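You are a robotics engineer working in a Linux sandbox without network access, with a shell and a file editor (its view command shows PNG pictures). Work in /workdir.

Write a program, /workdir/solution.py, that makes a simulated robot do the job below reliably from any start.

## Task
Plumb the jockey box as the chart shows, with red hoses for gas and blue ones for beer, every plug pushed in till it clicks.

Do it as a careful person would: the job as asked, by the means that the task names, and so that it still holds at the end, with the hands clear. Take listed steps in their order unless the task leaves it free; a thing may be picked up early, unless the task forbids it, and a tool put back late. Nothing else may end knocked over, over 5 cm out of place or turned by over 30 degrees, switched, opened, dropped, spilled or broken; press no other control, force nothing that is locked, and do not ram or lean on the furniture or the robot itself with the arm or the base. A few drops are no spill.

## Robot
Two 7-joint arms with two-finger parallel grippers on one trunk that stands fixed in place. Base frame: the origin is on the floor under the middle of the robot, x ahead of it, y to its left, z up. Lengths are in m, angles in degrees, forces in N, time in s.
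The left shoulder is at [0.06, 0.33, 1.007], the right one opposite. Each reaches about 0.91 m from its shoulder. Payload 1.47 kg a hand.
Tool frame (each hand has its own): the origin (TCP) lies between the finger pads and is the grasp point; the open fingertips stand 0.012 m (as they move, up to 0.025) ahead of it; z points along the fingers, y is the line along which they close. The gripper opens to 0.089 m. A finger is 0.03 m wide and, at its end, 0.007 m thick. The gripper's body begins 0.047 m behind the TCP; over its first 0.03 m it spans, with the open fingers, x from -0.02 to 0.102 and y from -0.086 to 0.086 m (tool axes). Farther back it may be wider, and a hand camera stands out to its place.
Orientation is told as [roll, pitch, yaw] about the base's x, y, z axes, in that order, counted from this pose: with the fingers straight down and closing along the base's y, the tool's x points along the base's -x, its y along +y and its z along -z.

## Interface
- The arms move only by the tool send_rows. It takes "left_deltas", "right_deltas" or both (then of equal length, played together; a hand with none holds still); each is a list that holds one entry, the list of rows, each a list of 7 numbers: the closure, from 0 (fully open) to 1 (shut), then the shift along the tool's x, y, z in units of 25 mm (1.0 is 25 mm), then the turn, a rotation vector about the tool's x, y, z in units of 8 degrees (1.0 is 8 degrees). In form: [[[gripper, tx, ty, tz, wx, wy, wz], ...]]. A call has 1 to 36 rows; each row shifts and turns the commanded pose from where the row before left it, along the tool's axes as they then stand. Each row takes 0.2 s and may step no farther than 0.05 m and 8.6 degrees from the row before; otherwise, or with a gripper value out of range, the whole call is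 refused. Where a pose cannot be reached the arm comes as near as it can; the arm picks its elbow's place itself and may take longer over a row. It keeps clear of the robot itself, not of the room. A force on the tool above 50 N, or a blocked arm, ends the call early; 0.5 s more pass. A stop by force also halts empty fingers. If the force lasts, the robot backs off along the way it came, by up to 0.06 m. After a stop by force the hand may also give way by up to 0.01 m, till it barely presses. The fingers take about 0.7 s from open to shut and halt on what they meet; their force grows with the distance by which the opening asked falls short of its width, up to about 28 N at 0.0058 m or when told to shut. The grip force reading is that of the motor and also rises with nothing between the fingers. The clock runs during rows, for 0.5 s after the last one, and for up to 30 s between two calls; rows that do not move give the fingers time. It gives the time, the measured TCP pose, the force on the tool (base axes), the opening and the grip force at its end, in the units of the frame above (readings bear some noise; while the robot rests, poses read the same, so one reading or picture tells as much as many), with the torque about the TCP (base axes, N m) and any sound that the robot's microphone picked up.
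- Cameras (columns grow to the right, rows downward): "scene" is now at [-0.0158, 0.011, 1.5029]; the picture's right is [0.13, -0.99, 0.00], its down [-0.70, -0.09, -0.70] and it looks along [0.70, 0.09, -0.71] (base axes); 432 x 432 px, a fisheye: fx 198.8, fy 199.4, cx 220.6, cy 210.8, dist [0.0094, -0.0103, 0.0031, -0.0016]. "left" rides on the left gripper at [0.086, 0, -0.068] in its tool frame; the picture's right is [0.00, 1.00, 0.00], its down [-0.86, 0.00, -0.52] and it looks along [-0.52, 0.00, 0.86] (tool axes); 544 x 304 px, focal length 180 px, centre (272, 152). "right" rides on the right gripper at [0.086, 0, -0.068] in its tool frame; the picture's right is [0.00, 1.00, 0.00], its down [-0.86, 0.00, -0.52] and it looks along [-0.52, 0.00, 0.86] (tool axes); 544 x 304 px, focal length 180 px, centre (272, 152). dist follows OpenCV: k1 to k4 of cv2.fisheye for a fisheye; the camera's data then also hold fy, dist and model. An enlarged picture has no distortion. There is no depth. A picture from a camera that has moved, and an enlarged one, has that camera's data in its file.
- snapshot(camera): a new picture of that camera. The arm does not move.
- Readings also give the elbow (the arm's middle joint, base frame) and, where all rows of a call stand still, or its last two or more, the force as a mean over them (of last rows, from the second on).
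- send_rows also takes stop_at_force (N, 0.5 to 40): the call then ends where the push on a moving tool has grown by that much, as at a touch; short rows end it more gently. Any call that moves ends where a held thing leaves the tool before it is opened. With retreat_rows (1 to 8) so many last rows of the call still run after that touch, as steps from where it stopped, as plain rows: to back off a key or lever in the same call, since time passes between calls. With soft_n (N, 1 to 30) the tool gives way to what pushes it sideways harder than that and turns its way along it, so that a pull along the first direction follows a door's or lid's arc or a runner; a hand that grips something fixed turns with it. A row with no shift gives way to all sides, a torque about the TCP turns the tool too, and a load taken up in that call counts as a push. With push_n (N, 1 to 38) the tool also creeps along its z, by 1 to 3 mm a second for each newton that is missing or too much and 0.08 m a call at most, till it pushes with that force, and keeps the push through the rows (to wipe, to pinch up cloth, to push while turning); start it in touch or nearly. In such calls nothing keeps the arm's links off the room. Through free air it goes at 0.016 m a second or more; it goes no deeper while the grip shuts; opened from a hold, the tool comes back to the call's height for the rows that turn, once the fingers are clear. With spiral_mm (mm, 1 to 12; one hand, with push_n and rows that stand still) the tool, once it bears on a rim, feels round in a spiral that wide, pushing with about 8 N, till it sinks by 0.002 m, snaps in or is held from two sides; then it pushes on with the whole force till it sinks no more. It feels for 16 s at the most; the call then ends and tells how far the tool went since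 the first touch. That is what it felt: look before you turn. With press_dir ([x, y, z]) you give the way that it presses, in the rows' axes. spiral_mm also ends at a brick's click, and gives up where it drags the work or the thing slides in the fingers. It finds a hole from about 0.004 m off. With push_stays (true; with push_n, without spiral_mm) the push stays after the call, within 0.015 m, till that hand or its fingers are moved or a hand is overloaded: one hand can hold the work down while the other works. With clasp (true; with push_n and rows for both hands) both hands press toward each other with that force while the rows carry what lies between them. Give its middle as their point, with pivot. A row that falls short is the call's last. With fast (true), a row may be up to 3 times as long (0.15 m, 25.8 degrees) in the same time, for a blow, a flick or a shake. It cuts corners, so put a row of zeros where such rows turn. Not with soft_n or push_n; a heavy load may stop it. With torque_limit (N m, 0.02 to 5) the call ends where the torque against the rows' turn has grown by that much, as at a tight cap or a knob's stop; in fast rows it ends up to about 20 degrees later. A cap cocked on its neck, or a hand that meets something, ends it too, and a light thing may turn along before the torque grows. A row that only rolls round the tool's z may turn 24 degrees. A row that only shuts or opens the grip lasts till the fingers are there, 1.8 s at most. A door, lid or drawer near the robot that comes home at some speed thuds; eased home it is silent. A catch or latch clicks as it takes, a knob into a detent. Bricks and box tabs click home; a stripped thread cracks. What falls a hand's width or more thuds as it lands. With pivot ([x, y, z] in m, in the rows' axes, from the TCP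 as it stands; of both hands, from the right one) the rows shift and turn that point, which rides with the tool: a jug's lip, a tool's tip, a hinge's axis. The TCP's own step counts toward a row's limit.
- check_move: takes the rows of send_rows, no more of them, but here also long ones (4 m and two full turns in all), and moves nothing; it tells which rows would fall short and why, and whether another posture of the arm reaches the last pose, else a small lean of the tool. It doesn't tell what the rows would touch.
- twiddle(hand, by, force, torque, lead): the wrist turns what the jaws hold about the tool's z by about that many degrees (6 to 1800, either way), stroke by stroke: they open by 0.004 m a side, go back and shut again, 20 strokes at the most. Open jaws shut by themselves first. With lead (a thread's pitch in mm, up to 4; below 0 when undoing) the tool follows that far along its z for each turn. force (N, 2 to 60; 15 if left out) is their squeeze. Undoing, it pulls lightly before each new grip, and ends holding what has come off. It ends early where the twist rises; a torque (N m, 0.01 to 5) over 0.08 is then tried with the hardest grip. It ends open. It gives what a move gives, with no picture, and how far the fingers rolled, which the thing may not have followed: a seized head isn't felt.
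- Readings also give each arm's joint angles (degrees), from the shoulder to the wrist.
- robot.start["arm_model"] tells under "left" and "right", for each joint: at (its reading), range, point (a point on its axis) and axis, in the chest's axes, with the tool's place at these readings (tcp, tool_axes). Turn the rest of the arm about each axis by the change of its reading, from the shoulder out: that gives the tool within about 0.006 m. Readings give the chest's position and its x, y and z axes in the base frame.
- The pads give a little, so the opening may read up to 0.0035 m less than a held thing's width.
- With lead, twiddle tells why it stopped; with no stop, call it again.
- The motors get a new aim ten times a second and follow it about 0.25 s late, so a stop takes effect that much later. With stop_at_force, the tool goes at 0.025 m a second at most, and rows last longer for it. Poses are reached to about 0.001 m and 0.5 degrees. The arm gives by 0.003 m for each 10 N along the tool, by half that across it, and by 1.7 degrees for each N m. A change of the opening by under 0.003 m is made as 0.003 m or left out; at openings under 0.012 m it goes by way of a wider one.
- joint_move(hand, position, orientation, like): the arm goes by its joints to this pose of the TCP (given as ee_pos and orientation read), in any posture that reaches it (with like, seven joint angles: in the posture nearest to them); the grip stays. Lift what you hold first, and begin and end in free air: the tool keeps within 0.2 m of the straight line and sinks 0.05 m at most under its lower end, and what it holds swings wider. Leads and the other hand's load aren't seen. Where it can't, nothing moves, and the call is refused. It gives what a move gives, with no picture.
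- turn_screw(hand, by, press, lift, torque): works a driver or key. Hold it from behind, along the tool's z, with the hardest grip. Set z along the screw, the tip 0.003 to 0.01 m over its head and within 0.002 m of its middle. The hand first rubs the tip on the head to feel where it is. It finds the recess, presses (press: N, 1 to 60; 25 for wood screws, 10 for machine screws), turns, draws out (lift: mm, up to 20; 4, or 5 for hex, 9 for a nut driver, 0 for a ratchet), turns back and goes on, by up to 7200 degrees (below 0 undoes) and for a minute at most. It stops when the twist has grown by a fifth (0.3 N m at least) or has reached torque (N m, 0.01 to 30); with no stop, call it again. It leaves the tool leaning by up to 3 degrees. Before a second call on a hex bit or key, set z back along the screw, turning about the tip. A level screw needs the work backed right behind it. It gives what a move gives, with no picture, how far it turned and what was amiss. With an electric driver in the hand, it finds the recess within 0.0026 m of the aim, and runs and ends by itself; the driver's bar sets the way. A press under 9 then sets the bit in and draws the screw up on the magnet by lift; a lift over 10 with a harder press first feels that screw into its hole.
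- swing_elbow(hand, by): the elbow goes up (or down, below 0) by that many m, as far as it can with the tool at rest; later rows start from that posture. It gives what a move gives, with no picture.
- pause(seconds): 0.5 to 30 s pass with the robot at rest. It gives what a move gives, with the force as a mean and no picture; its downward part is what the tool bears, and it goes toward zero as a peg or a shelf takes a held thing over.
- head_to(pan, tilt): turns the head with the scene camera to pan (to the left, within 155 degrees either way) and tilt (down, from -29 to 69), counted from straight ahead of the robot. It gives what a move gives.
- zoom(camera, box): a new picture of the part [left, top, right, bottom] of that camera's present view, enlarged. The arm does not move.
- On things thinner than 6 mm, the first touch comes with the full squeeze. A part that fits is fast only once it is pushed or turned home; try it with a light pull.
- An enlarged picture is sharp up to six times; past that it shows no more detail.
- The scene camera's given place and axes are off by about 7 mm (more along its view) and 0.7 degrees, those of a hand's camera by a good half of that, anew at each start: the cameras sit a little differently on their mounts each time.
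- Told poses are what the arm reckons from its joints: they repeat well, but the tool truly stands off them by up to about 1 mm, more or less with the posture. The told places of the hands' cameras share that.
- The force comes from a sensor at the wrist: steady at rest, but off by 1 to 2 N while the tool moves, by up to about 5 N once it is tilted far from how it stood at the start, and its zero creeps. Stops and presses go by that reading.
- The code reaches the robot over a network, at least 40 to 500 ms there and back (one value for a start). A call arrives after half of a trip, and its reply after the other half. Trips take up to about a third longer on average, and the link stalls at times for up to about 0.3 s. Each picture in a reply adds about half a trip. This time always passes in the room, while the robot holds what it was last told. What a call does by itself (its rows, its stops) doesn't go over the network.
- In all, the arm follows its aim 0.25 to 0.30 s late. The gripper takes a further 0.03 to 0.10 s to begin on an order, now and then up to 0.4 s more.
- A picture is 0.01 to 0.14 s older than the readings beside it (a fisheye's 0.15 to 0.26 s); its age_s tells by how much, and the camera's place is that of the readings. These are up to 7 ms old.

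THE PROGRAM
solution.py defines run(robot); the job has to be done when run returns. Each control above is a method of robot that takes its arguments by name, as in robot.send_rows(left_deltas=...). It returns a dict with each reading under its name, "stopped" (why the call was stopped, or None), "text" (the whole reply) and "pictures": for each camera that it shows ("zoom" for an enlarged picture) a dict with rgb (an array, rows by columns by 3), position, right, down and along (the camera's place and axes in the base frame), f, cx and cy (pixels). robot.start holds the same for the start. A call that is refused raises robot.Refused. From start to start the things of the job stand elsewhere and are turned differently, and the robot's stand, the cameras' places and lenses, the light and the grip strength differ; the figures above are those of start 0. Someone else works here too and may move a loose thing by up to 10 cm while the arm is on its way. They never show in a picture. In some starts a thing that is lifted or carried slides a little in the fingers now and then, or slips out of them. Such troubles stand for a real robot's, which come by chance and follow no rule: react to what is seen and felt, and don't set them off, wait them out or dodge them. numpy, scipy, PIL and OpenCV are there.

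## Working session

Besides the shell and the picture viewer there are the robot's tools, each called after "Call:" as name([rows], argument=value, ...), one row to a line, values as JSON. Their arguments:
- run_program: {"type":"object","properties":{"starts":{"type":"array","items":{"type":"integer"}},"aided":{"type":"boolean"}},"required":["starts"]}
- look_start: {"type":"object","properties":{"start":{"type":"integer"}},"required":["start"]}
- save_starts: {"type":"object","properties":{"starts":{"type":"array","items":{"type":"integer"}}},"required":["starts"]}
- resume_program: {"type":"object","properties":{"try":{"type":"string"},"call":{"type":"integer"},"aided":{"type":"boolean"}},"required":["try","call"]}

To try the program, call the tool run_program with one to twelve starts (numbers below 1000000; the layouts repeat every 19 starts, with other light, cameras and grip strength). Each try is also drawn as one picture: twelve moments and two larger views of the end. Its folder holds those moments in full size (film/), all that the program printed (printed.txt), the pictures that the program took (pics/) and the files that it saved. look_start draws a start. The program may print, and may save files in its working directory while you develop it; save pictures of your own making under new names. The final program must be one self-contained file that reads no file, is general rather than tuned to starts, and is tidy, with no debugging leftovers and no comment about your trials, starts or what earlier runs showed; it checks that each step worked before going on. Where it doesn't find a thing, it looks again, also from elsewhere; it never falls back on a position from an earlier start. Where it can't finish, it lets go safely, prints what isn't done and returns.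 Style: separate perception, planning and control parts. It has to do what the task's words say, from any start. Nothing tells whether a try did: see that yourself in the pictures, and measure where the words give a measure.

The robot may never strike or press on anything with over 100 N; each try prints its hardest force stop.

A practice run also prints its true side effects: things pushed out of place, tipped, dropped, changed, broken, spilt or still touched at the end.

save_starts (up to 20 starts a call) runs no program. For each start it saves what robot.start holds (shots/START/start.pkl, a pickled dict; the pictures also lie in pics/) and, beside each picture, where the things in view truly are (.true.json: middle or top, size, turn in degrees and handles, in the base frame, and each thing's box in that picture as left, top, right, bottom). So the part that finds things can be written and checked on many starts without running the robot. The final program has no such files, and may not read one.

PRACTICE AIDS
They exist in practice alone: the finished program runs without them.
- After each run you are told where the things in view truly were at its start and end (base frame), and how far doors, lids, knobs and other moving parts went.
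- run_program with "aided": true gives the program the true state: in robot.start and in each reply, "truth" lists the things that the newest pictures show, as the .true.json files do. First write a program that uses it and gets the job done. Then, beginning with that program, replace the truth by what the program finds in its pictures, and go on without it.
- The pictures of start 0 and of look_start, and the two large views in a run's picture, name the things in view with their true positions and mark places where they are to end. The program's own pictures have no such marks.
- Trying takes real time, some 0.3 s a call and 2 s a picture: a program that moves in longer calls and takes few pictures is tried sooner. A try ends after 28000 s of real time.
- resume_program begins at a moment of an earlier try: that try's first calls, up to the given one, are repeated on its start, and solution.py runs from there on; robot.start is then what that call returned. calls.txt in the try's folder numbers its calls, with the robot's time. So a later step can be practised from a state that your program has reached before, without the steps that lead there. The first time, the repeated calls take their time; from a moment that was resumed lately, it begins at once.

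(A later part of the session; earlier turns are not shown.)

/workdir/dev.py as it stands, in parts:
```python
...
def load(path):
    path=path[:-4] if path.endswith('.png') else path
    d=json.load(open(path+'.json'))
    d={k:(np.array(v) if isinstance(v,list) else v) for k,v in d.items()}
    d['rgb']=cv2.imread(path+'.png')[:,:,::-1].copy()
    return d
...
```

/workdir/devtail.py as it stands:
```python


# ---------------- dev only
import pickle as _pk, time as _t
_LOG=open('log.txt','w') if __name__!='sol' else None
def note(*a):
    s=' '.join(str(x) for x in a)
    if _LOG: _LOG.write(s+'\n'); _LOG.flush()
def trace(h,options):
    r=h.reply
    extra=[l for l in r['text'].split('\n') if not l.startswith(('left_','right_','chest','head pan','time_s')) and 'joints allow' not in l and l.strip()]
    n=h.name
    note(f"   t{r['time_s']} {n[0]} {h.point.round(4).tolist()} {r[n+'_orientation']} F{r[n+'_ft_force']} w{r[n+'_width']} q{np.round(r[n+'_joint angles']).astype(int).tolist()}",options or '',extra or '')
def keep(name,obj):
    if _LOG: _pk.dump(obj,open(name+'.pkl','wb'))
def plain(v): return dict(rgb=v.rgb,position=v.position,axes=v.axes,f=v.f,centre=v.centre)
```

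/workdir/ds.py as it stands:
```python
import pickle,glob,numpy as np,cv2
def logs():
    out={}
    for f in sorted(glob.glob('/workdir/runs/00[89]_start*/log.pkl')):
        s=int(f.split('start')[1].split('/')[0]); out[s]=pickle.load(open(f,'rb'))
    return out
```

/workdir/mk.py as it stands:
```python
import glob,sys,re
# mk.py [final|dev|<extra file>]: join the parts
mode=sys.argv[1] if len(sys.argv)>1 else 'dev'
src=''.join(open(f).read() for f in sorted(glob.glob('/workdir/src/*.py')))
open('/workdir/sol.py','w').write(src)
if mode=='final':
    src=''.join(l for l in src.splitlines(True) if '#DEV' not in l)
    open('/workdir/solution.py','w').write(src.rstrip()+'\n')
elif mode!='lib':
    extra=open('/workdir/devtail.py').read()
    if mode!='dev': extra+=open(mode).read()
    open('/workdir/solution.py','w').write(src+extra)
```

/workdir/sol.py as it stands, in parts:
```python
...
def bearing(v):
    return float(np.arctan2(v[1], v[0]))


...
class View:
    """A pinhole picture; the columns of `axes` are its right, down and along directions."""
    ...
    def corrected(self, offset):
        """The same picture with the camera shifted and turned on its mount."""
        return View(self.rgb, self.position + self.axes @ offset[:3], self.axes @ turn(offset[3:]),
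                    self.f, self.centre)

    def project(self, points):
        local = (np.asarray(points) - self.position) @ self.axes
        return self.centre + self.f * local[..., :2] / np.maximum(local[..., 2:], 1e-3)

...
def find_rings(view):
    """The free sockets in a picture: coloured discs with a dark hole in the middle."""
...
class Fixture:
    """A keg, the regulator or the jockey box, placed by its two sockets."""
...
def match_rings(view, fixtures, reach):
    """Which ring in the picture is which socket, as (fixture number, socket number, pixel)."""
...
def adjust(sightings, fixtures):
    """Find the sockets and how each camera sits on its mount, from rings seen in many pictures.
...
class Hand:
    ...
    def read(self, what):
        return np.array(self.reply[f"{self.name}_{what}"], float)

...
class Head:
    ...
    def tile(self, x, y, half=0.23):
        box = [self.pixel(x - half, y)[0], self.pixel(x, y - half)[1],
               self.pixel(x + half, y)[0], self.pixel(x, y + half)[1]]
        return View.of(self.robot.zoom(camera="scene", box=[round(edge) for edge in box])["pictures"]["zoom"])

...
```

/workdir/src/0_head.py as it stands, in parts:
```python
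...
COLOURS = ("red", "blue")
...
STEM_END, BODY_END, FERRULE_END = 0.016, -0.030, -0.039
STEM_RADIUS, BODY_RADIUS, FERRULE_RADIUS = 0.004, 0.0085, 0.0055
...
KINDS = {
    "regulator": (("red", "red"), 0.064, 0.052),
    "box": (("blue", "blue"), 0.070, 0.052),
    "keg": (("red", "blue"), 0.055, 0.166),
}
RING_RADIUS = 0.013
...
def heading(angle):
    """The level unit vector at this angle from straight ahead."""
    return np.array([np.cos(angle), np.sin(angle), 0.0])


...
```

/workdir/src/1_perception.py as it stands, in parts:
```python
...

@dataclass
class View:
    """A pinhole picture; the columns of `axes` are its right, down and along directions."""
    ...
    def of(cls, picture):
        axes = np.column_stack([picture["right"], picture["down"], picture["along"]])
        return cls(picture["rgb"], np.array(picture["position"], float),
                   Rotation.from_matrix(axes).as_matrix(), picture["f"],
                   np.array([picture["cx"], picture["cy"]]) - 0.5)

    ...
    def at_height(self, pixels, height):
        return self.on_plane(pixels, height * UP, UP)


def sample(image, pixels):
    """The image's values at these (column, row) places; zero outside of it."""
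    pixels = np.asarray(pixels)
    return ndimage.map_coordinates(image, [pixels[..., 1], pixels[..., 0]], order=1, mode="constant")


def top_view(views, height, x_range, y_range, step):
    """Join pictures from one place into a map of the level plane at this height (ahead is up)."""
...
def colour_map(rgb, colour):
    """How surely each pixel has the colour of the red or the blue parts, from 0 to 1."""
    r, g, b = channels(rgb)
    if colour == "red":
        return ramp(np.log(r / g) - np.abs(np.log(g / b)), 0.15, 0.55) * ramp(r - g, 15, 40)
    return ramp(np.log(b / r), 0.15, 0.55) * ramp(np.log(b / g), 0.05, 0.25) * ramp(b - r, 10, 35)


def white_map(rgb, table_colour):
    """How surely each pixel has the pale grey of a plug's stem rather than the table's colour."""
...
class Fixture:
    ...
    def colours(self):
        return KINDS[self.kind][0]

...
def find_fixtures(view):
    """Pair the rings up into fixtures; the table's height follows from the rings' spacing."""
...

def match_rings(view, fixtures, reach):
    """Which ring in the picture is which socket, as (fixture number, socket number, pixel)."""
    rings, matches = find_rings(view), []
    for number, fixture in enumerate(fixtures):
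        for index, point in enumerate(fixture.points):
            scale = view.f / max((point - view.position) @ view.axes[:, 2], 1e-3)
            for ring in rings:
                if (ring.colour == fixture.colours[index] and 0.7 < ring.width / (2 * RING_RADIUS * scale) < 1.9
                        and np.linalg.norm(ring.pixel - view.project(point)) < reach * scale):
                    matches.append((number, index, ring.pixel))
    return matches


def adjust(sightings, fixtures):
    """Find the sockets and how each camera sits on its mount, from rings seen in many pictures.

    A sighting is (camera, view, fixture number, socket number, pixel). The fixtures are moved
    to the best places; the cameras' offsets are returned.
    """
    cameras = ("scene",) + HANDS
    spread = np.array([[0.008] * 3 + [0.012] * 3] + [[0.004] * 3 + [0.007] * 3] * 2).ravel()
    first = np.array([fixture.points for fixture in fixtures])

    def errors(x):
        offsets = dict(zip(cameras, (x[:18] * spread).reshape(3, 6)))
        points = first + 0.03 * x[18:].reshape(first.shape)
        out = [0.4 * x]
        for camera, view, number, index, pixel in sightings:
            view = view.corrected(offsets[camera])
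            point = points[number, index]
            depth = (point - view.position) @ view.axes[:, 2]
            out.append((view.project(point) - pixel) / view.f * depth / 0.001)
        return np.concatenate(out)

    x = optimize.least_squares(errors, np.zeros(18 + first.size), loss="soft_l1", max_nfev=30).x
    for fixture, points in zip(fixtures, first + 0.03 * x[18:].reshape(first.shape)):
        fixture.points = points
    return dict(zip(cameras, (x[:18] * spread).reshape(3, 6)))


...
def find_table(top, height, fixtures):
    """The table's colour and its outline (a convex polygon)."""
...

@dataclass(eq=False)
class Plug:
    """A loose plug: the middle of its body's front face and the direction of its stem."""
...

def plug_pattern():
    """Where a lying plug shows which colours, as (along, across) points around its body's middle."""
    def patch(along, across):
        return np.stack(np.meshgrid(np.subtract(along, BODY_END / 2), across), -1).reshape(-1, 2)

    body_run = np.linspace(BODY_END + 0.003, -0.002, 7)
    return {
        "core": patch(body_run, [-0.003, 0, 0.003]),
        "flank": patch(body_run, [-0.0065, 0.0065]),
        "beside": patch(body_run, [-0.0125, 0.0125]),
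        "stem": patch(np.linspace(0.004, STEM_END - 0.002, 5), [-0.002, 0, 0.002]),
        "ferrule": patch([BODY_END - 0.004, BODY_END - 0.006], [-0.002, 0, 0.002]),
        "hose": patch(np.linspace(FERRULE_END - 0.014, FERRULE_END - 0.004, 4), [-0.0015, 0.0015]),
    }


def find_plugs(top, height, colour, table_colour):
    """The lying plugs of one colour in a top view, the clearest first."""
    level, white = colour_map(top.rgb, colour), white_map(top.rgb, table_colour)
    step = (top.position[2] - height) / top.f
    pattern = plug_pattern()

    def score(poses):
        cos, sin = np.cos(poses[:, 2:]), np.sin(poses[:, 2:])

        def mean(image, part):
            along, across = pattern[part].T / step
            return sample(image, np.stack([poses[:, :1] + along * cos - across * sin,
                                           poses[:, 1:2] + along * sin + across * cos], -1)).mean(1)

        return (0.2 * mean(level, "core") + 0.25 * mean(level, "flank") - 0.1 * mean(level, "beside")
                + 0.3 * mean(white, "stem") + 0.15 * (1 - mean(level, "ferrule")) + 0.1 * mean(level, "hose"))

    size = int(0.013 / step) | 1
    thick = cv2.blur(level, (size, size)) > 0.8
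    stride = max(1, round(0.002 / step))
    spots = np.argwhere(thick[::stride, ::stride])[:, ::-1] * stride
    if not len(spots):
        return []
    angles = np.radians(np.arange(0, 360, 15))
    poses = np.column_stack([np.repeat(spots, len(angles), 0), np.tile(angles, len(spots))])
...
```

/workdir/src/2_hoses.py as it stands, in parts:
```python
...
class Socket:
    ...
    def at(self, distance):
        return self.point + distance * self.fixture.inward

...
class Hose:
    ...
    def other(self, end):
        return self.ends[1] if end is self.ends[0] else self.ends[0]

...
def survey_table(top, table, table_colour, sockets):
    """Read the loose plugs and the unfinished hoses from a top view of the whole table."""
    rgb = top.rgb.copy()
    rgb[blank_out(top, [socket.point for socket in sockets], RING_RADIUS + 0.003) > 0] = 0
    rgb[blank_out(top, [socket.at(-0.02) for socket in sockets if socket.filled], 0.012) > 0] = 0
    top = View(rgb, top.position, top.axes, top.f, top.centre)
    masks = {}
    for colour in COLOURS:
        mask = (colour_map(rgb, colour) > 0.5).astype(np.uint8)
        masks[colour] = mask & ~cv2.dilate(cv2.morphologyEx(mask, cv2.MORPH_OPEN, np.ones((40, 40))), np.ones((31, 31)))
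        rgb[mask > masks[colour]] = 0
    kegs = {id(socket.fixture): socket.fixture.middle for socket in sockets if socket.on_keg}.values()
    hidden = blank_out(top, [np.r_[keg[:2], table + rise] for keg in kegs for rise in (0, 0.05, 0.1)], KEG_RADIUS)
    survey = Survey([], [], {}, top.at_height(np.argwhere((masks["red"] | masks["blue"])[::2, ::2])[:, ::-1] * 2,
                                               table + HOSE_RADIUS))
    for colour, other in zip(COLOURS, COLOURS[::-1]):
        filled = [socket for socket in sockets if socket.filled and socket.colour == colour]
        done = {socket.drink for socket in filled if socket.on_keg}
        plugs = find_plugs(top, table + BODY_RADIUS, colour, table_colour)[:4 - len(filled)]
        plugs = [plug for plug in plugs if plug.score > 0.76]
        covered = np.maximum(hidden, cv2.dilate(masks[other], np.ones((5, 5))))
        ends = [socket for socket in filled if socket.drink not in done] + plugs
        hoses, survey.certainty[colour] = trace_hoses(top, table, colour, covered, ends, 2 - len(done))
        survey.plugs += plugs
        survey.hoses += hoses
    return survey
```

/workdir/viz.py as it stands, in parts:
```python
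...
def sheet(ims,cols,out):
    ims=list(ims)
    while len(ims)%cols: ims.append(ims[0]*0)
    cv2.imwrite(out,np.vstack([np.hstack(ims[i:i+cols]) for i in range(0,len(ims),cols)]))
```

```bash
cd /workdir; python - <<'EOF'
import re
s=open('src/1_perception.py').read()
s=s.replace('@dataclass\nclass Fixture','@dataclass(eq=False)\nclass Fixture')
open('src/1_perception.py','w').write(s)
EOF
python mk.py e1.py; cat runs/010_start38/log.txt | cut -c1-220
```

```text
0.7380000000000002 [('keg', [[0.747, 0.442, 0.904], [0.743, 0.389, 0.904]]), ('regulator', [[0.733, 0.27, 0.79], [0.729, 0.204, 0.79]]), ('box', [[0.725, 0.039, 0.79], [0.725, -0.034, 0.79]]), ('keg', [[0.75, -0.227, 0.9
   t13.3 l [0.2993, 0.2998, 1.0783] [0.5, -11.6, 0.0] F[-0.3, 0.2, 0.1] w0.0888 q[47, -62, -17, 139, -23, 92, -145]  
left 0 None
left 1 [  41.   -2.  -33.  134. -158.   10.  -20.]
   t16.3 l [0.5928, 0.2465, 0.9218] [-0.4, -57.4, -3.5] F[0.2, 0.2, 0.3] w0.0888 q[81, -5, -73, 135, -153, 12, -29]  
   t17.6 l [0.5925, 0.2456, 0.9214] [-0.3, -57.3, -3.4] F[0.3, 0.1, 0.0] w0.0888 q[80, -5, -73, 135, -152, 12, -29]  
left 2 [  46.   26.  -24.   98.   -1.   54. -109.]
   t21.0 l [0.6119, 0.1157, 0.8802] [0.1, -12.0, 46.0] F[0.1, 0.3, 0.1] w0.0888 q[57, 29, -38, 98, 7, 54, -114]  
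   t22.2 l [0.6121, 0.1146, 0.8801] [0.1, -12.0, 45.9] F[0.1, 0.0, 0.0] w0.0888 q[57, 29, -38, 98, 7, 54, -114]  
left 3 None
left 4 None
left 5 None
left 6 [ -22.   30.   -5.   97.   93.   69. -125.]
   t27.4 l [0.745, 0.4155, 0.9941] [0.2, 78.0, 135.2] F[0.2, 0.3, -0.1] w0.0888 q[-6, 32, -26, 97, 101, 77, -124]  
   t28.6 l [0.745, 0.4154, 0.9936] [0.2, 77.9, 135.2] F[0.4, 0.3, -0.2] w0.0888 q[-6, 32, -26, 97, 101, 77, -124]  
   t34.2 l [0.1996, 0.5494, 1.1286] [-0.2, 0.1, 45.1] F[0.0, 0.2, 0.0] w0.0888 q[-3, -48, -28, 119, -21, 105, -163]  
   t38.4 r [0.2999, -0.2997, 1.0771] [-0.6, -11.5, 0.0] F[0.3, 0.3, 0.0] w0.0888 q[46, -62, -17, 139, -22, 92, -146]  
right 0 [  46.   28.  -13.  100.   -1.   43. -145.]
   t42.8 r [0.5842, 0.0028, 0.8516] [0.0, -12.1, 0.3] F[0.3, 0.3, -0.1] w0.0888 q[56, 29, -25, 100, 8, 43, -150]  
   t44.9 r [0.5842, 0.0029, 0.8516] [0.0, -12.1, 0.3] F[0.4, 0.2, -0.1] w0.0888 q[56, 29, -25, 100, 8, 43, -150]  
right 1 [106.  39. -78. 125. -58.   0. -75.]
   t47.5 r [0.5843, 0.0037, 0.9197] [0.1, -57.1, -0.2] F[0.7, -0.4, 1.1] w0.0888 q[109, 45, -79, 128, -30, -4, -96]  
   t48.8 r [0.585, 0.0031, 0.9195] [0.0, -57.2, -0.1] F[0.5, -0.3, 1.3] w0.0888 q[109, 45, -79, 128, -30, -4, -96]  
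right 2 None
right 3 None
right 4 None
right 5 None
right 6 [  -7.   23.   -1.  107.  106.   54. -131.]
   t56.0 r [0.7502, -0.2537, 0.9931] [-1.0, 78.1, -136.0] F[1.7, -1.9, 0.4] w0.0888 q[16, 25, -27, 108, 112, 62, -128]  
   t57.2 r [0.7503, -0.2535, 0.9931] [-1.0, 78.1, -135.9] F[1.5, -2.0, 0.2] w0.0888 q[16, 25, -27, 107, 112, 62, -128]  
```

Call:
run_program(starts=[41,38])

```text
start 41: the program ran to its end; ended at 93 s after 58 calls; force stops 0; side effects: none; picture: runs/011_start41/film.png
truly, at the start (base frame, m): blue hose middle [0.45, -0.151, 0.746]; blue hose plug middle [0.383, 0.187, 0.748], turned -166.0 degrees; blue hose plug middle [0.518, -0.488, 0.748], turned 10.0 degrees; red hose middle [0.48, -0.036, 0.749]; red hose plug middle [0.523, 0.29, 0.749], turned -113.0 degrees; red hose plug middle [0.54, -0.37, 0.748], turned -149.0 degrees; blue hose middle [0.466, 0.008, 0.744]; blue hose plug middle [0.463, 0.354, 0.748], turned -173.0 degrees; blue hose plug middle [0.467, -0.337, 0.748], turned -172.0 degrees; red hose middle [0.505, 0.041, 0.744]; red hose plug middle [0.508, 0.381, 0.748], turned 167.0 degrees; red hose plug middle [0.516, -0.301, 0.749], turned 6.0 degrees; small cider keg middle [0.615, -0.325, 0.823], turned -90.0 degrees
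truly, at the end (base frame, m): blue hose middle [0.45, -0.151, 0.746]; blue hose plug middle [0.383, 0.187, 0.748], turned -166.0 degrees; blue hose plug middle [0.518, -0.488, 0.748], turned 10.0 degrees; red hose middle [0.48, -0.036, 0.749]; red hose plug middle [0.523, 0.29, 0.749], turned -113.0 degrees; red hose plug middle [0.54, -0.37, 0.748], turned -149.0 degrees; blue hose middle [0.466, 0.008, 0.744]; blue hose plug middle [0.463, 0.354, 0.748], turned -173.0 degrees; blue hose plug middle [0.467, -0.337, 0.748], turned -172.0 degrees; red hose middle [0.505, 0.041, 0.744]; red hose plug middle [0.508, 0.381, 0.748], turned 167.0 degrees; red hose plug middle [0.516, -0.301, 0.749], turned 6.0 degrees; twin gas regulator middle [0.682, 0.149, 0.873], turned -90.0 degrees

start 38: the program ran to its end; ended at 79 s after 46 calls; force stops 0; side effects: none; picture: runs/011_start38/film.png
truly, at the start (base frame, m): blue hose middle [0.47, 0.097, 0.744]; blue hose plug middle [0.468, 0.443, 0.748], turned 178.0 degrees; blue hose plug middle [0.469, -0.248, 0.748], turned 176.0 degrees; red hose middle [0.511, 0.102, 0.744]; red hose plug middle [0.518, 0.448, 0.748], turned 176.0 degrees; red hose plug middle [0.505, -0.243, 0.748], turned 177.0 degrees; blue hose middle [0.579, 0.021, 0.744]; blue hose plug middle [0.562, 0.366, 0.748], turned 176.0 degrees; blue hose plug middle [0.595, -0.324, 0.748], turned 127.0 degrees; red hose middle [0.6, 0.141, 0.744]; red hose plug middle [0.581, 0.486, 0.748], turned 166.0 degrees; red hose plug middle [0.617, -0.204, 0.748], turned 129.0 degrees
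truly, at the end (base frame, m): blue hose middle [0.47, 0.097, 0.744]; blue hose plug middle [0.468, 0.443, 0.748], turned 178.0 degrees; blue hose plug middle [0.469, -0.248, 0.748], turned 176.0 degrees; red hose middle [0.511, 0.102, 0.744]; red hose plug middle [0.518, 0.448, 0.748], turned 176.0 degrees; red hose plug middle [0.505, -0.243, 0.748], turned 177.0 degrees; blue hose middle [0.579, 0.021, 0.744]; blue hose plug middle [0.562, 0.366, 0.748], turned 176.0 degrees; blue hose plug middle [0.595, -0.324, 0.748], turned 127.0 degrees; red hose middle [0.6, 0.141, 0.744]; red hose plug middle [0.581, 0.486, 0.748], turned 166.0 degrees; red hose plug middle [0.617, -0.204, 0.748], turned 129.0 degrees
```

```bash
cd /workdir; grep -v "^   t" runs/011_start41/log.txt | cut -c1-200; cat > t3.py <<'EOF'
from sol import *; import pickle,sys
for run in sys.argv[1:]:
    d=pickle.load(open(f'runs/{run}/cal.pkl','rb'))
    def solve(use,show=False):
        fx=[Fixture(k,p.copy()) for k,p in d['fx']]
        S=[]
        for t in d['tiles']:
            v=View(**t); S+=[('scene',v,*m) for m in match_rings(v,fx,0.012)]
        for n,i,k,t in d['shots']:
            if i not in use: continue
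            v=View(**t); ms=match_rings(v,fx,0.028)
            if show: print(n,i,k,[(a,b) for a,b,_ in ms],round(v.f))
            S+=[(n,v,*m) for m in ms]
        off=adjust(S,fx)
        res=[]
        for c,v,k,i,px in S:
            w=v.corrected(off[c]); p=fx[k].points[i]; res.append(np.linalg.norm(w.project(p)-px)/w.f*np.linalg.norm(p-w.position)*1000)
        if show: print(np.round(res,1))
        print(use,{c:(np.r_[o[:3]*1000,np.degrees(o[3:])]).round(2).tolist() for c,o in off.items()})
        for f in fx: print('  ',f.kind,(f.points*1000).round(1).tolist(),round(np.linalg.norm(f.points[0]-f.points[1])*1000,1),round(np.degrees(bearing(f.back)),1))
    solve(range(7),True); solve([0,2,4,6])
g=pickle.load(open(f'runs/{sys.argv[1]}/grip.pkl','rb'))
ims=[]
for w,(tcp,ax),t in g:
    v=View(**t); a=cv2.resize(v.rgb[:,:,::-1],None,fx=2.5,fy=2.5,interpolation=cv2.INTER_CUBIC)
    for y in np.arange(-.08,.081,.02):
        for z in np.arange(-.16,.03,.02):
            u=(v.project(tcp+ax@[0,y,z])+.5)*2.5; cv2.circle(a,tuple(u.astype(int)),2,(0,255,0) if abs(y)>1e-6 and abs(z)>1e-6 else (0,0,255),-1)
    ims.append(a[:,430:930])
cv2.imwrite('v/a.png',np.hstack(ims))
EOF
python t3.py 011_start41 011_start38
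```

```text
0.7220000000000002 [('keg', [[0.697, 0.35, 0.888], [0.689, 0.297, 0.888]]), ('regulator', [[0.627, 0.176, 0.774], [0.627, 0.11, 0.774]]), ('box', [[0.643, -0.054, 0.774], [0.637, -0.126, 0.774]]), ('k
left 0 [  52.    2.  -27.  138.   -8.   29. -148.]
left 1 [  45.  -14.  -15.  153. -116.   30.  -47.]
left 2 [ 45.  21.  -7. 104. -12.  55. -85.]
left 3 None
left 4 None
left 5 [  -0.   40.  -12.   52.   29.   96. -108.]
left 6 [ -14.   18.   -4.  117.  102.   63. -134.]
right 0 [  49.   10.  -17.  128.   -8.   33. -136.]
right 1 [ 63.  -3. -21. 143. -98.  39. -50.]
right 2 [ 49.  34.  -9.  85.  -8.  64. -80.]
right 3 None
right 4 None
right 5 [   3.   26.  -16.   74.   28.   90. -114.]
right 6 [ -13.   11.  -11.  126.   99.   68. -136.]
left 0 1 [(1, 0), (1, 1)] 1072
left 1 1 [(1, 0), (1, 1)] 1072
left 2 1 [(1, 0), (1, 0), (1, 1)] 1072
left 5 0 [] 667
left 6 0 [] 639
right 0 2 [(2, 1)] 1072
right 1 2 [(2, 1)] 1072
right 2 2 [(2, 0), (2, 1)] 1051
right 5 3 [(3, 0), (3, 1)] 670
right 6 3 [] 588
[ 0.   0.   0.2  0.2  0.2  0.3  0.1  0.2  0.2  0.3  0.5  0.2  1.6 50.4
  0.3  0.1  0.1  0.2  0.1  0.1  0.2]
range(0, 7) {'scene': [-7.91, 1.93, -1.87, -0.11, -0.24, 0.26], 'left': [-0.57, 5.65, -1.74, -0.52, 0.25, -0.49], 'right': [-3.52, -2.35, -0.6, 0.06, -0.09, 0.02]}
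   keg [[693.5, 359.9, 889.5], [685.1, 307.3, 889.0]] 53.3 -9.1
   regulator [[602.7, 181.1, 796.9], [601.0, 117.6, 798.1]] 63.6 -1.5
   box [[612.8, -40.8, 800.8], [606.7, -110.2, 800.7]] 69.7 -5.0
   keg [[615.8, -298.9, 903.9], [615.8, -351.6, 903.0]] 52.7 -0.0
[0, 2, 4, 6] {'scene': [-7.59, -0.48, 9.03, -0.11, -0.24, 0.06], 'left': [-0.25, 9.45, 6.47, -0.16, 0.07, -0.16], 'right': [-2.1, -0.87, -0.29, 0.26, -0.08, 0.09]}
   keg [[693.0, 357.0, 887.3], [684.6, 304.7, 887.1]] 52.9 -9.2
   regulator [[604.2, 179.3, 795.4], [602.4, 117.4, 796.8]] 61.9 -1.7
   box [[613.7, -39.9, 801.3], [607.6, -108.8, 801.1]] 69.1 -5.0
   keg [[641.2, -306.2, 881.9], [641.3, -359.9, 881.2]] 53.7 0.0
left 1 1 [(1, 0), (1, 1)] 1072
left 2 1 [] 1072
left 6 0 [] 614
right 0 2 [(2, 1)] 1087
right 1 2 [(2, 1)] 1072
right 6 3 [] 601
[0.  0.  0.  0.  0.  0.  0.  0.  0.  0.1 0.1 0.1]
range(0, 7) {'scene': [-3.39, 3.01, 1.06, -0.44, -0.43, -0.12], 'left': [0.62, 1.26, 1.35, -0.08, 0.04, -0.02], 'right': [-3.01, -0.04, -3.83, -0.01, -0.14, 0.26]}
   keg [[737.1, 452.1, 898.6], [733.0, 399.4, 898.3]] 52.9 -4.4
   regulator [[721.3, 280.3, 785.6], [716.1, 214.7, 786.4]] 65.7 -4.5
   box [[716.9, 50.2, 782.3], [706.5, -21.8, 792.1]] 73.4 -8.2
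   keg [[745.2, -215.8, 893.9], [747.9, -269.5, 893.5]] 53.7 2.8
[0, 2, 4, 6] {'scene': [-3.25, 0.75, 0.93, -0.14, -0.43, -0.03], 'left': [0.0, 0.0, -0.0, 0.0, -0.0, 0.0], 'right': [-2.3, 0.68, -0.4, -0.04, -0.11, 0.03]}
   keg [[742.2, 451.2, 904.6], [738.0, 398.5, 904.3]] 52.9 -4.5
   regulator [[728.8, 280.3, 789.6], [724.8, 215.0, 789.1]] 65.4 -3.5
   box [[722.2, 49.6, 787.8], [735.5, -23.2, 775.4]] 75.1 10.3
   keg [[749.3, -216.3, 899.5], [751.9, -269.9, 899.1]] 53.7 2.8
```

View /workdir/v/a.png

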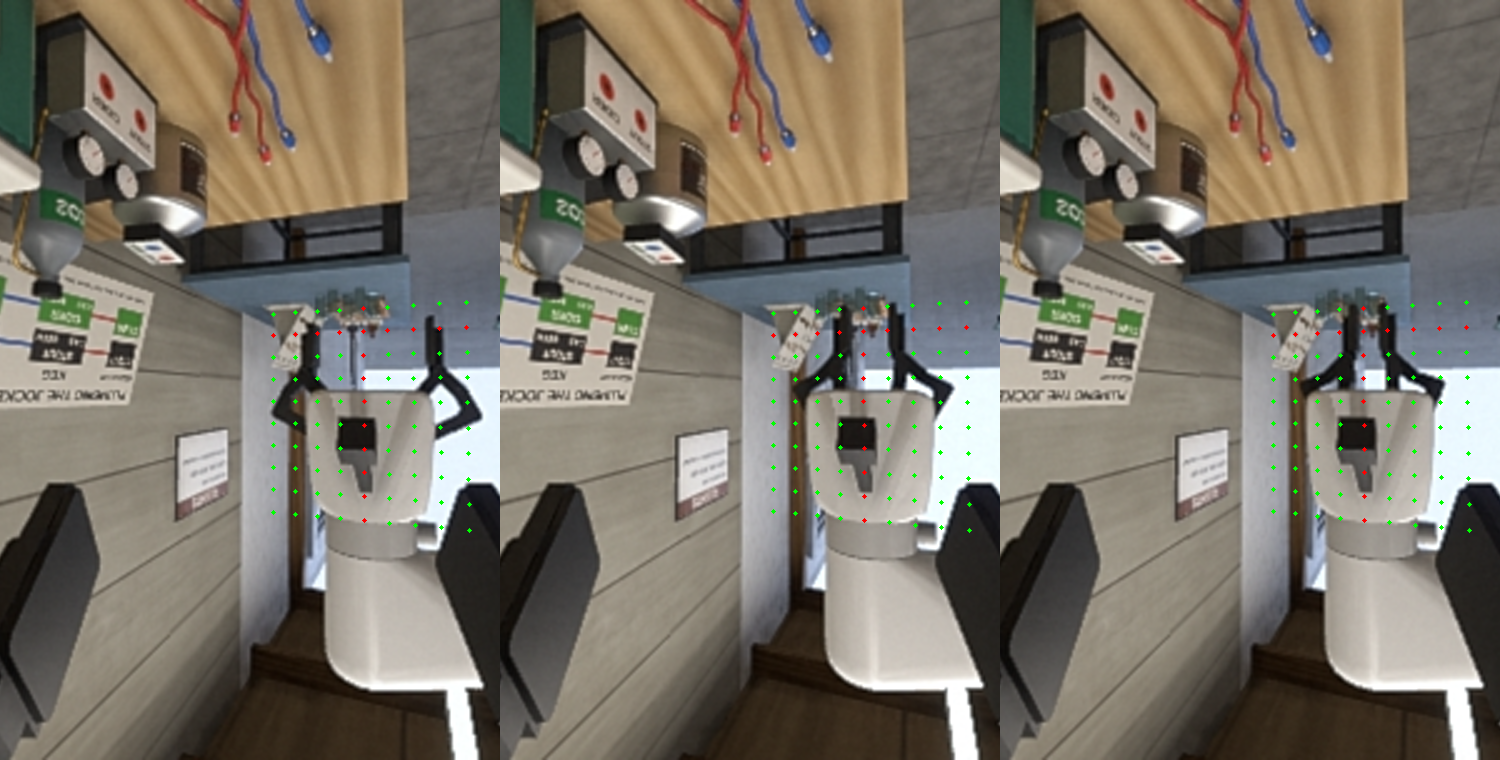

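```bash
cd /workdir; cat > t4.py <<'EOF'
from sol import *; import pickle,sys; from viz import *
ims=[]
for run in sys.argv[1:]:
    d=pickle.load(open(f'runs/{run}/cal.pkl','rb'))
    for n,i,k,t in d['shots']:
        v=View(**t); a=v.rgb[:,:,::-1].copy()
        for r in find_rings(v): cv2.circle(a,tuple(np.round(r.pixel).astype(int)),int(r.width/2),(0,255,0),2)
        for p in v.project(d['fx'][k][1]): cv2.drawMarker(a,tuple(np.round(p).astype(int)),(0,255,255),thickness=2)
        a=cv2.resize(a,None,fx=.6,fy=.6,interpolation=cv2.INTER_AREA); cv2.putText(a,f'{n} {i}',(3,15),0,.6,(255,0,255),2); ims.append(a)
sheet(ims,4,'v/a.png')
EOF
python t4.py 011_start41 011_start38
```

```text
(no output)
```

View /workdir/v/a.png

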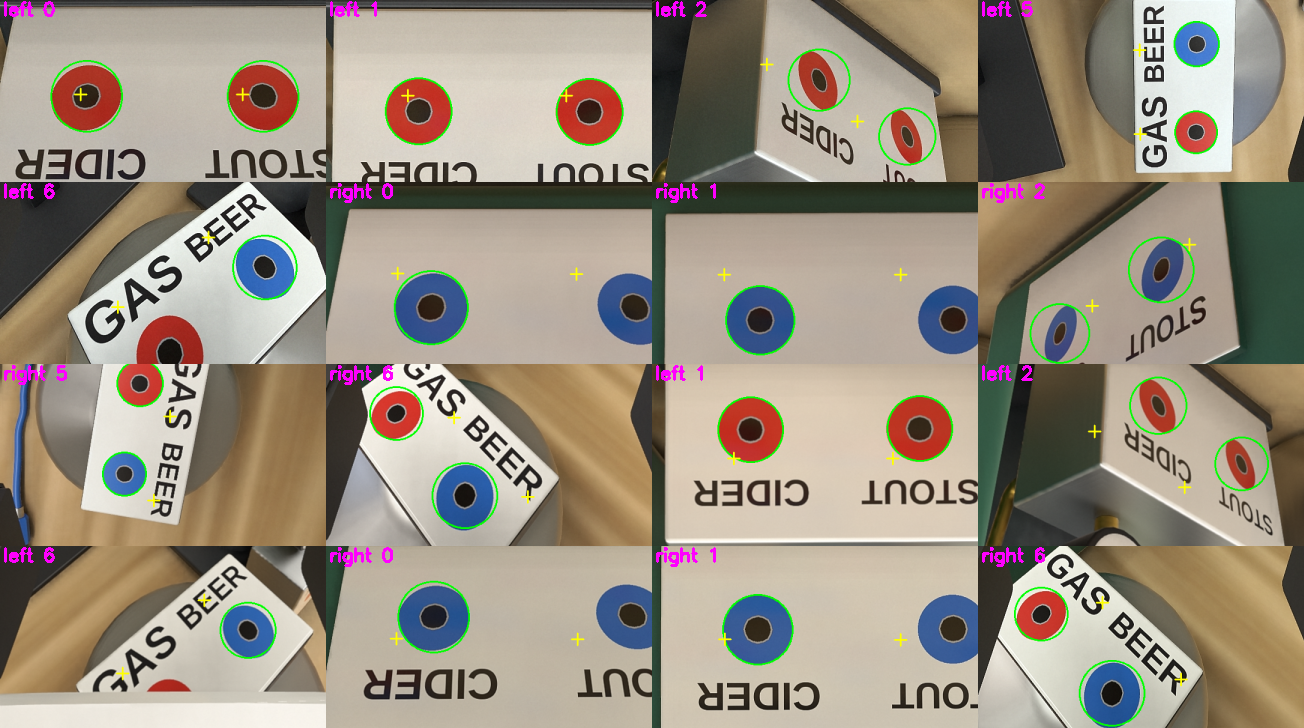

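```bash
cd /workdir; python - <<'EOF'
s=open('src/1_perception.py').read()
a=s.index('def match_rings'); b=s.index('def adjust')
s=s[:a]+'''def match_rings(view, rings, fixture, wanted, reach):
    """The pixels of these sockets of a fixture, which may stand off by `reach`; None if not seen."""
    points = fixture.points[wanted]
    scale = view.f / max((points.mean(0) - view.position) @ view.axes[:, 2], 1e-3)
    choices = [[ring.pixel for ring in rings if ring.colour == fixture.colours[index]
                and 0.7 < ring.width / (2 * RING_RADIUS * scale) < 1.9] for index in wanted]
    best, least = None, 1.0
    for pixels in itertools.product(*choices):
        errors = (pixels - view.project(points)) / scale
        misfit = max(np.linalg.norm(errors.mean(0)) / reach, np.linalg.norm(errors[0] - errors[-1]) / (0.004 + 0.3 * reach))
        if misfit < least:
            best, least = np.array(pixels), misfit
    return best


'''+s[b:]
s=s.replace('''    A sighting is (camera, view, fixture number, socket number, pixel). The fixtures are moved
    to the best places; the cameras' offsets are returned.''','''    A sighting is (camera, view, fixture, pixels). The fixtures are moved to the best places;
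    the cameras' offsets are returned.''')
s=s.replace('''        for camera, view, number, index, pixel in sightings:
            view = view.corrected(offsets[camera])
            point = points[number, index]
            depth = (point - view.position) @ view.axes[:, 2]
            out.append((view.project(point) - pixel) / view.f * depth / 0.001)
''','''        for camera, view, fixture, pixels in sightings:
            view, pair = view.corrected(offsets[camera]), points[fixtures.index(fixture)]
            depth = (pair.mean(0) - view.position) @ view.axes[:, 2]
            out.append(((view.project(pair) - pixels) / view.f * depth / 0.0007).ravel())
''')
s=s.replace("        out = [0.4 * x]\n","        out = [0.7 * x, (points[:, 0, 2] - points[:, 1, 2]) / 0.002]\n")
s=s.replace('max_nfev=30','max_nfev=60')
a=s.index('def plug_pattern')
s=s[:a]+'''def plug_pattern():
    """Points on and by a lying plug, as (along, across, up) from the middle of its face."""
    def patch(along, across, up):
        return np.array(list(itertools.product(along, across, [up])))

    body_run = np.linspace(BODY_END + 0.004, -0.003, 6)
    return {
        "core": patch(np.r_[BODY_END + 0.002, body_run, -0.001], [-0.002, 0.002], BODY_RADIUS),
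        "flank": patch(body_run, [-0.0068, 0.0068], 0.001),
        "beside": patch(body_run, [-0.0135, 0.0135], 0.0),
        "stem": patch(np.linspace(0.006, STEM_END - 0.002, 5), [-0.0015, 0.0015], 0.003),
        "ferrule": patch([BODY_END - 0.004, BODY_END - 0.006], [-0.002, 0, 0.002], FERRULE_RADIUS),
        "hose": patch(np.linspace(FERRULE_END - 0.016, FERRULE_END - 0.005, 4), [-0.0012, 0.0012], 0.001),
    }


def find_plugs(top, table, colour, table_colour):
    """The lying plugs of one colour in a top view, the clearest first."""
    level, white = colour_map(top.rgb, colour), white_map(top.rgb, table_colour)
    height, pattern = table + BODY_RADIUS, plug_pattern()
    step = (top.position[2] - height) / top.f

    def score(poses):
        x, y, cos, sin = poses[:, :1], poses[:, 1:2], np.cos(poses[:, 2:]), np.sin(poses[:, 2:])

        def mean(image, part):
            along, across, up = (pattern[part] - [BODY_END / 2, 0, 0]).T
            points = np.broadcast_arrays(x + along * cos - across * sin, y + along * sin + across * cos, height + up)
            return sample(image, top.project(np.stack(points, -1))).mean(1)

        return (0.2 * mean(level, "core") + 0.25 * mean(level, "flank") - 0.1 * mean(level, "beside")
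                + 0.25 * mean(white, "stem") + 0.15 * (1 - mean(level, "ferrule")) + 0.15 * mean(level, "hose"))

    size = int(0.013 / step) | 1
    thick = cv2.blur(level, (size, size)) > 0.8
    stride = max(1, round(0.002 / step))
    spots = top.at_height(np.argwhere(thick[::stride, ::stride])[:, ::-1] * stride, height)[:, :2]
    if not len(spots):
        return []
    angles = np.radians(np.arange(0, 360, 15))
    poses = np.column_stack([np.repeat(spots, len(angles), 0), np.tile(angles, len(spots))])
    scores, plugs = score(poses), []
    nudges = np.array(list(itertools.product((0, -1, 1), repeat=3))) * [0.001, 0.001, 0.06]
    while scores.max() > 0.6 and len(plugs) < 20:
        pose = poses[scores.argmax()]
        scores[(np.linalg.norm(poses[:, :2] - pose[:2], axis=1) < 0.014) & (np.cos(poses[:, 2] - pose[2]) > -0.5)] = 0
        for scale in (1, 1, 1, 0.5, 0.5):
            near = pose + scale * nudges
            pose = near[score(near).argmax()]
        near = pose + np.array(list(itertools.product(np.linspace(-1, 1, 7), repeat=3))) * [0.003, 0.003, 0.15]
        pose = np.average(near, axis=0, weights=np.exp(60 * score(near)))
        axis = heading(pose[2])
        plugs.append(Plug(colour, np.r_[pose[:2], height] - BODY_END / 2 * axis, axis, float(score(pose[None])[0])))
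    plugs.sort(key=lambda plug: -plug.score)
    return [plug for i, plug in enumerate(plugs)
            if all(np.linalg.norm(plug.at(BODY_END / 2) - other.at(BODY_END / 2)) > 0.014 for other in plugs[:i])]
'''
open('src/1_perception.py','w').write(s)
s=open('src/2_hoses.py').read()
s=s.replace("find_plugs(top, table + BODY_RADIUS, colour","find_plugs(top, table, colour")
open('src/2_hoses.py','w').write(s)
s=open('src/0_head.py').read()
s=s.replace('0.064, 0.052)','0.064, 0.056)').replace('0.070, 0.052)','0.070, 0.060)').replace('0.055, 0.166','0.053, 0.166')
open('src/0_head.py','w').write(s)
s=open('t3.py').read()
s=s[:s.index('g=pickle')]
s=s.replace("S+=[('scene',v,*m) for m in match_rings(v,fx,0.012)]","R=find_rings(v); S+=[('scene',v,f,m) for f in fx if (m:=match_rings(v,R,f,[0,1],0.012)) is not None]")
s=s.replace("""ms=match_rings(v,fx,0.028)
            if show: print(n,i,k,[(a,b) for a,b,_ in ms],round(v.f))
            S+=[(n,v,*m) for m in ms]""","""m=match_rings(v,find_rings(v),fx[k],[0,1],0.06)
            if show: print(n,i,k,m is not None,end='; ')
            if m is not None: S.append((n,v,fx[k],m))""")
s=s.replace("""for c,v,k,i,px in S:
            w=v.corrected(off[c]); p=fx[k].points[i]; res.append(np.linalg.norm(w.project(p)-px)/w.f*np.linalg.norm(p-w.position)*1000)""","""for c,v,f,px in S:
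            w=v.corrected(off[c]); p=f.points; res.append(np.linalg.norm(w.project(p)-px,axis=1).max()/w.f*np.linalg.norm(f.middle-w.position)*1000)""")
s=s.replace("; solve([0,2,4,6])","")
open('t3.py','w').write(s)
EOF
python mk.py lib; python t3.py 011_start41
cat > t5.py <<'EOF'
from ds import *; from sol import *; import time
for s,l in logs().items():
    views=[View.of(t) for t in l['tiles']]
    top=top_view(views,0.7485,(0.1,1.0),(-0.8,0.85),0.001)
    fx,h=find_fixtures(top)
    for f in fx:
        f.points=top.at_height(top.project(f.points),0.74+KINDS[f.kind][2]); f.drinks=('a','b')
    col,poly=find_table(top,0.74,fx)
    t0=time.time()
    print(s%19,round(h,3),[[round(p.score,2) for p in find_plugs(top,0.74,c,col)[:6]] for c in COLOURS],round(time.time()-t0,1))
EOF
python t5.py
```

```text
left 0 1 True; left 1 1 True; left 2 1 True; left 5 0 True; left 6 0 False; right 0 2 False; right 1 2 False; right 2 2 True; right 5 3 True; right 6 3 True; [0.1 0.1 0.2 0.1 0.1 0.2 0.1 0.1 0.2 0.1 0.1]
range(0, 7) {'scene': [-1.44, 3.41, -2.6, -0.17, -0.43, -0.53], 'left': [0.06, 1.67, -2.15, -0.12, 0.02, -0.4], 'right': [-4.14, -2.33, 0.55, 0.12, -0.11, 0.05]}
   keg [[663.5, 348.9, 906.2], [655.7, 297.6, 906.2]] 51.9 -8.6
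   regulator [[601.3, 181.1, 791.6], [601.3, 117.0, 791.9]] 64.1 -0.1
   box [[612.4, -41.9, 799.5], [606.8, -111.7, 799.4]] 70.0 -4.6
   keg [[615.3, -298.3, 906.6], [615.3, -350.1, 906.6]] 51.8 -0.0
3 0.75 [[1.0, 1.0, 1.0, 0.95, 0.75, 0.75], [1.0, 1.0, 1.0, 1.0, 0.76, 0.76]] 0.4
4 0.742 [[1.0, 1.0, 1.0, 1.0, 0.73, 0.73], [1.0, 1.0, 0.99, 0.98, 0.74, 0.73]] 0.3
5 0.718 [[0.99, 0.98, 0.91, 0.78, 0.74, 0.7], [0.98, 0.98, 0.98, 0.97, 0.7, 0.7]] 0.3
6 0.73 [[0.99, 0.99, 0.99, 0.98, 0.75, 0.73], [0.99, 0.99, 0.98, 0.97, 0.74, 0.74]] 0.3
7 0.734 [[1.0, 0.99, 0.99, 0.98, 0.74, 0.74], [0.99, 0.99, 0.98, 0.98, 0.71, 0.69]] 0.3
8 0.738 [[1.0, 1.0, 1.0, 0.99, 0.71, 0.71], [1.0, 1.0, 1.0, 1.0, 0.76, 0.72]] 0.3
9 0.722 [[1.0, 1.0, 0.99, 0.99, 0.75, 0.72], [0.99, 0.99, 0.99, 0.99, 0.76, 0.71]] 0.3
10 0.738 [[0.99, 0.99, 0.98, 0.85, 0.74, 0.7], [1.0, 1.0, 1.0, 1.0, 0.75, 0.73]] 0.4
11 0.73 [[0.99, 0.99, 0.99, 0.99, 0.7, 0.69], [0.99, 0.99, 0.98, 0.98, 0.7, 0.7]] 0.3
12 0.722 [[0.99, 0.99, 0.98, 0.96, 0.75, 0.73], [0.99, 0.99, 0.99, 0.98, 0.75, 0.73]] 0.3
13 0.726 [[0.99, 0.99, 0.99, 0.99, 0.74, 0.72], [0.97, 0.97, 0.97, 0.97]] 0.2
14 0.746 [[1.0, 1.0, 1.0, 1.0, 0.75, 0.75], [1.0, 1.0, 1.0, 0.98, 0.77, 0.75]] 0.3
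15 0.722 [[0.99, 0.99, 0.99, 0.99, 0.75, 0.75], [0.98, 0.98, 0.98, 0.96, 0.74, 0.7]] 0.3
16 0.722 [[0.99, 0.99, 0.98, 0.98, 0.73, 0.71], [0.98, 0.98, 0.98, 0.97, 0.72, 0.71]] 0.3
17 0.738 [[0.99, 0.99, 0.99, 0.99, 0.72, 0.71], [0.99, 0.99, 0.99, 0.99, 0.73, 0.7]] 0.3
18 0.738 [[1.0, 1.0, 0.99, 0.98, 0.74, 0.7], [1.0, 1.0, 1.0, 1.0, 0.74, 0.72]] 0.3
0 0.746 [[0.99, 0.99, 0.98, 0.98, 0.75, 0.74], [1.0, 1.0, 0.99, 0.99, 0.72, 0.72]] 0.3
1 0.73 [[0.99, 0.99, 0.98, 0.97, 0.73, 0.71], [0.99, 0.98, 0.98, 0.98, 0.71]] 0.2
2 0.73 [[0.99, 0.99, 0.99, 0.98, 0.71, 0.71], [0.99, 0.98, 0.97, 0.97, 0.71, 0.71]] 0.3
```

```bash
cd /workdir; sed -i 's/0.064, 0.056)/0.064, 0.052)/; s/0.053, 0.166/0.052, 0.166/' src/0_head.py; python mk.py lib; cat > t6.py <<'EOF'
from ds import *; from sol import *; from viz import *
L=logs(); ims=[]
for s in (24,29,22):
    views=[View.of(t) for t in L[s]['tiles']]
    top=top_view(views,0.7485,(0.1,1.0),(-0.8,0.85),0.001)
    fx,h=find_fixtures(top); print(h)
    col,poly=find_table(top,0.74,fx)
    P=find_plugs(top,0.74,'red',col)[:4]
    c=np.round(top.project(P[3].at(-.015))).astype(int)
    a=cv2.resize(top.rgb[c[1]-50:c[1]+50,c[0]-50:c[0]+50,::-1],None,fx=4,fy=4,interpolation=cv2.INTER_CUBIC)
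    for p in P:
        u=np.round((top.project([p.at(-0.03),p.at(0.0)])-c+50.5)*4).astype(int); cv2.arrowedLine(a,tuple(u[0]),tuple(u[1]),(0,255,0),1)
    ims.append(a)
sheet(ims,3,'v/a.png')
EOF
python t6.py
```

```text
0.7260000000000002
0.7460000000000002
0.7580000000000002
```

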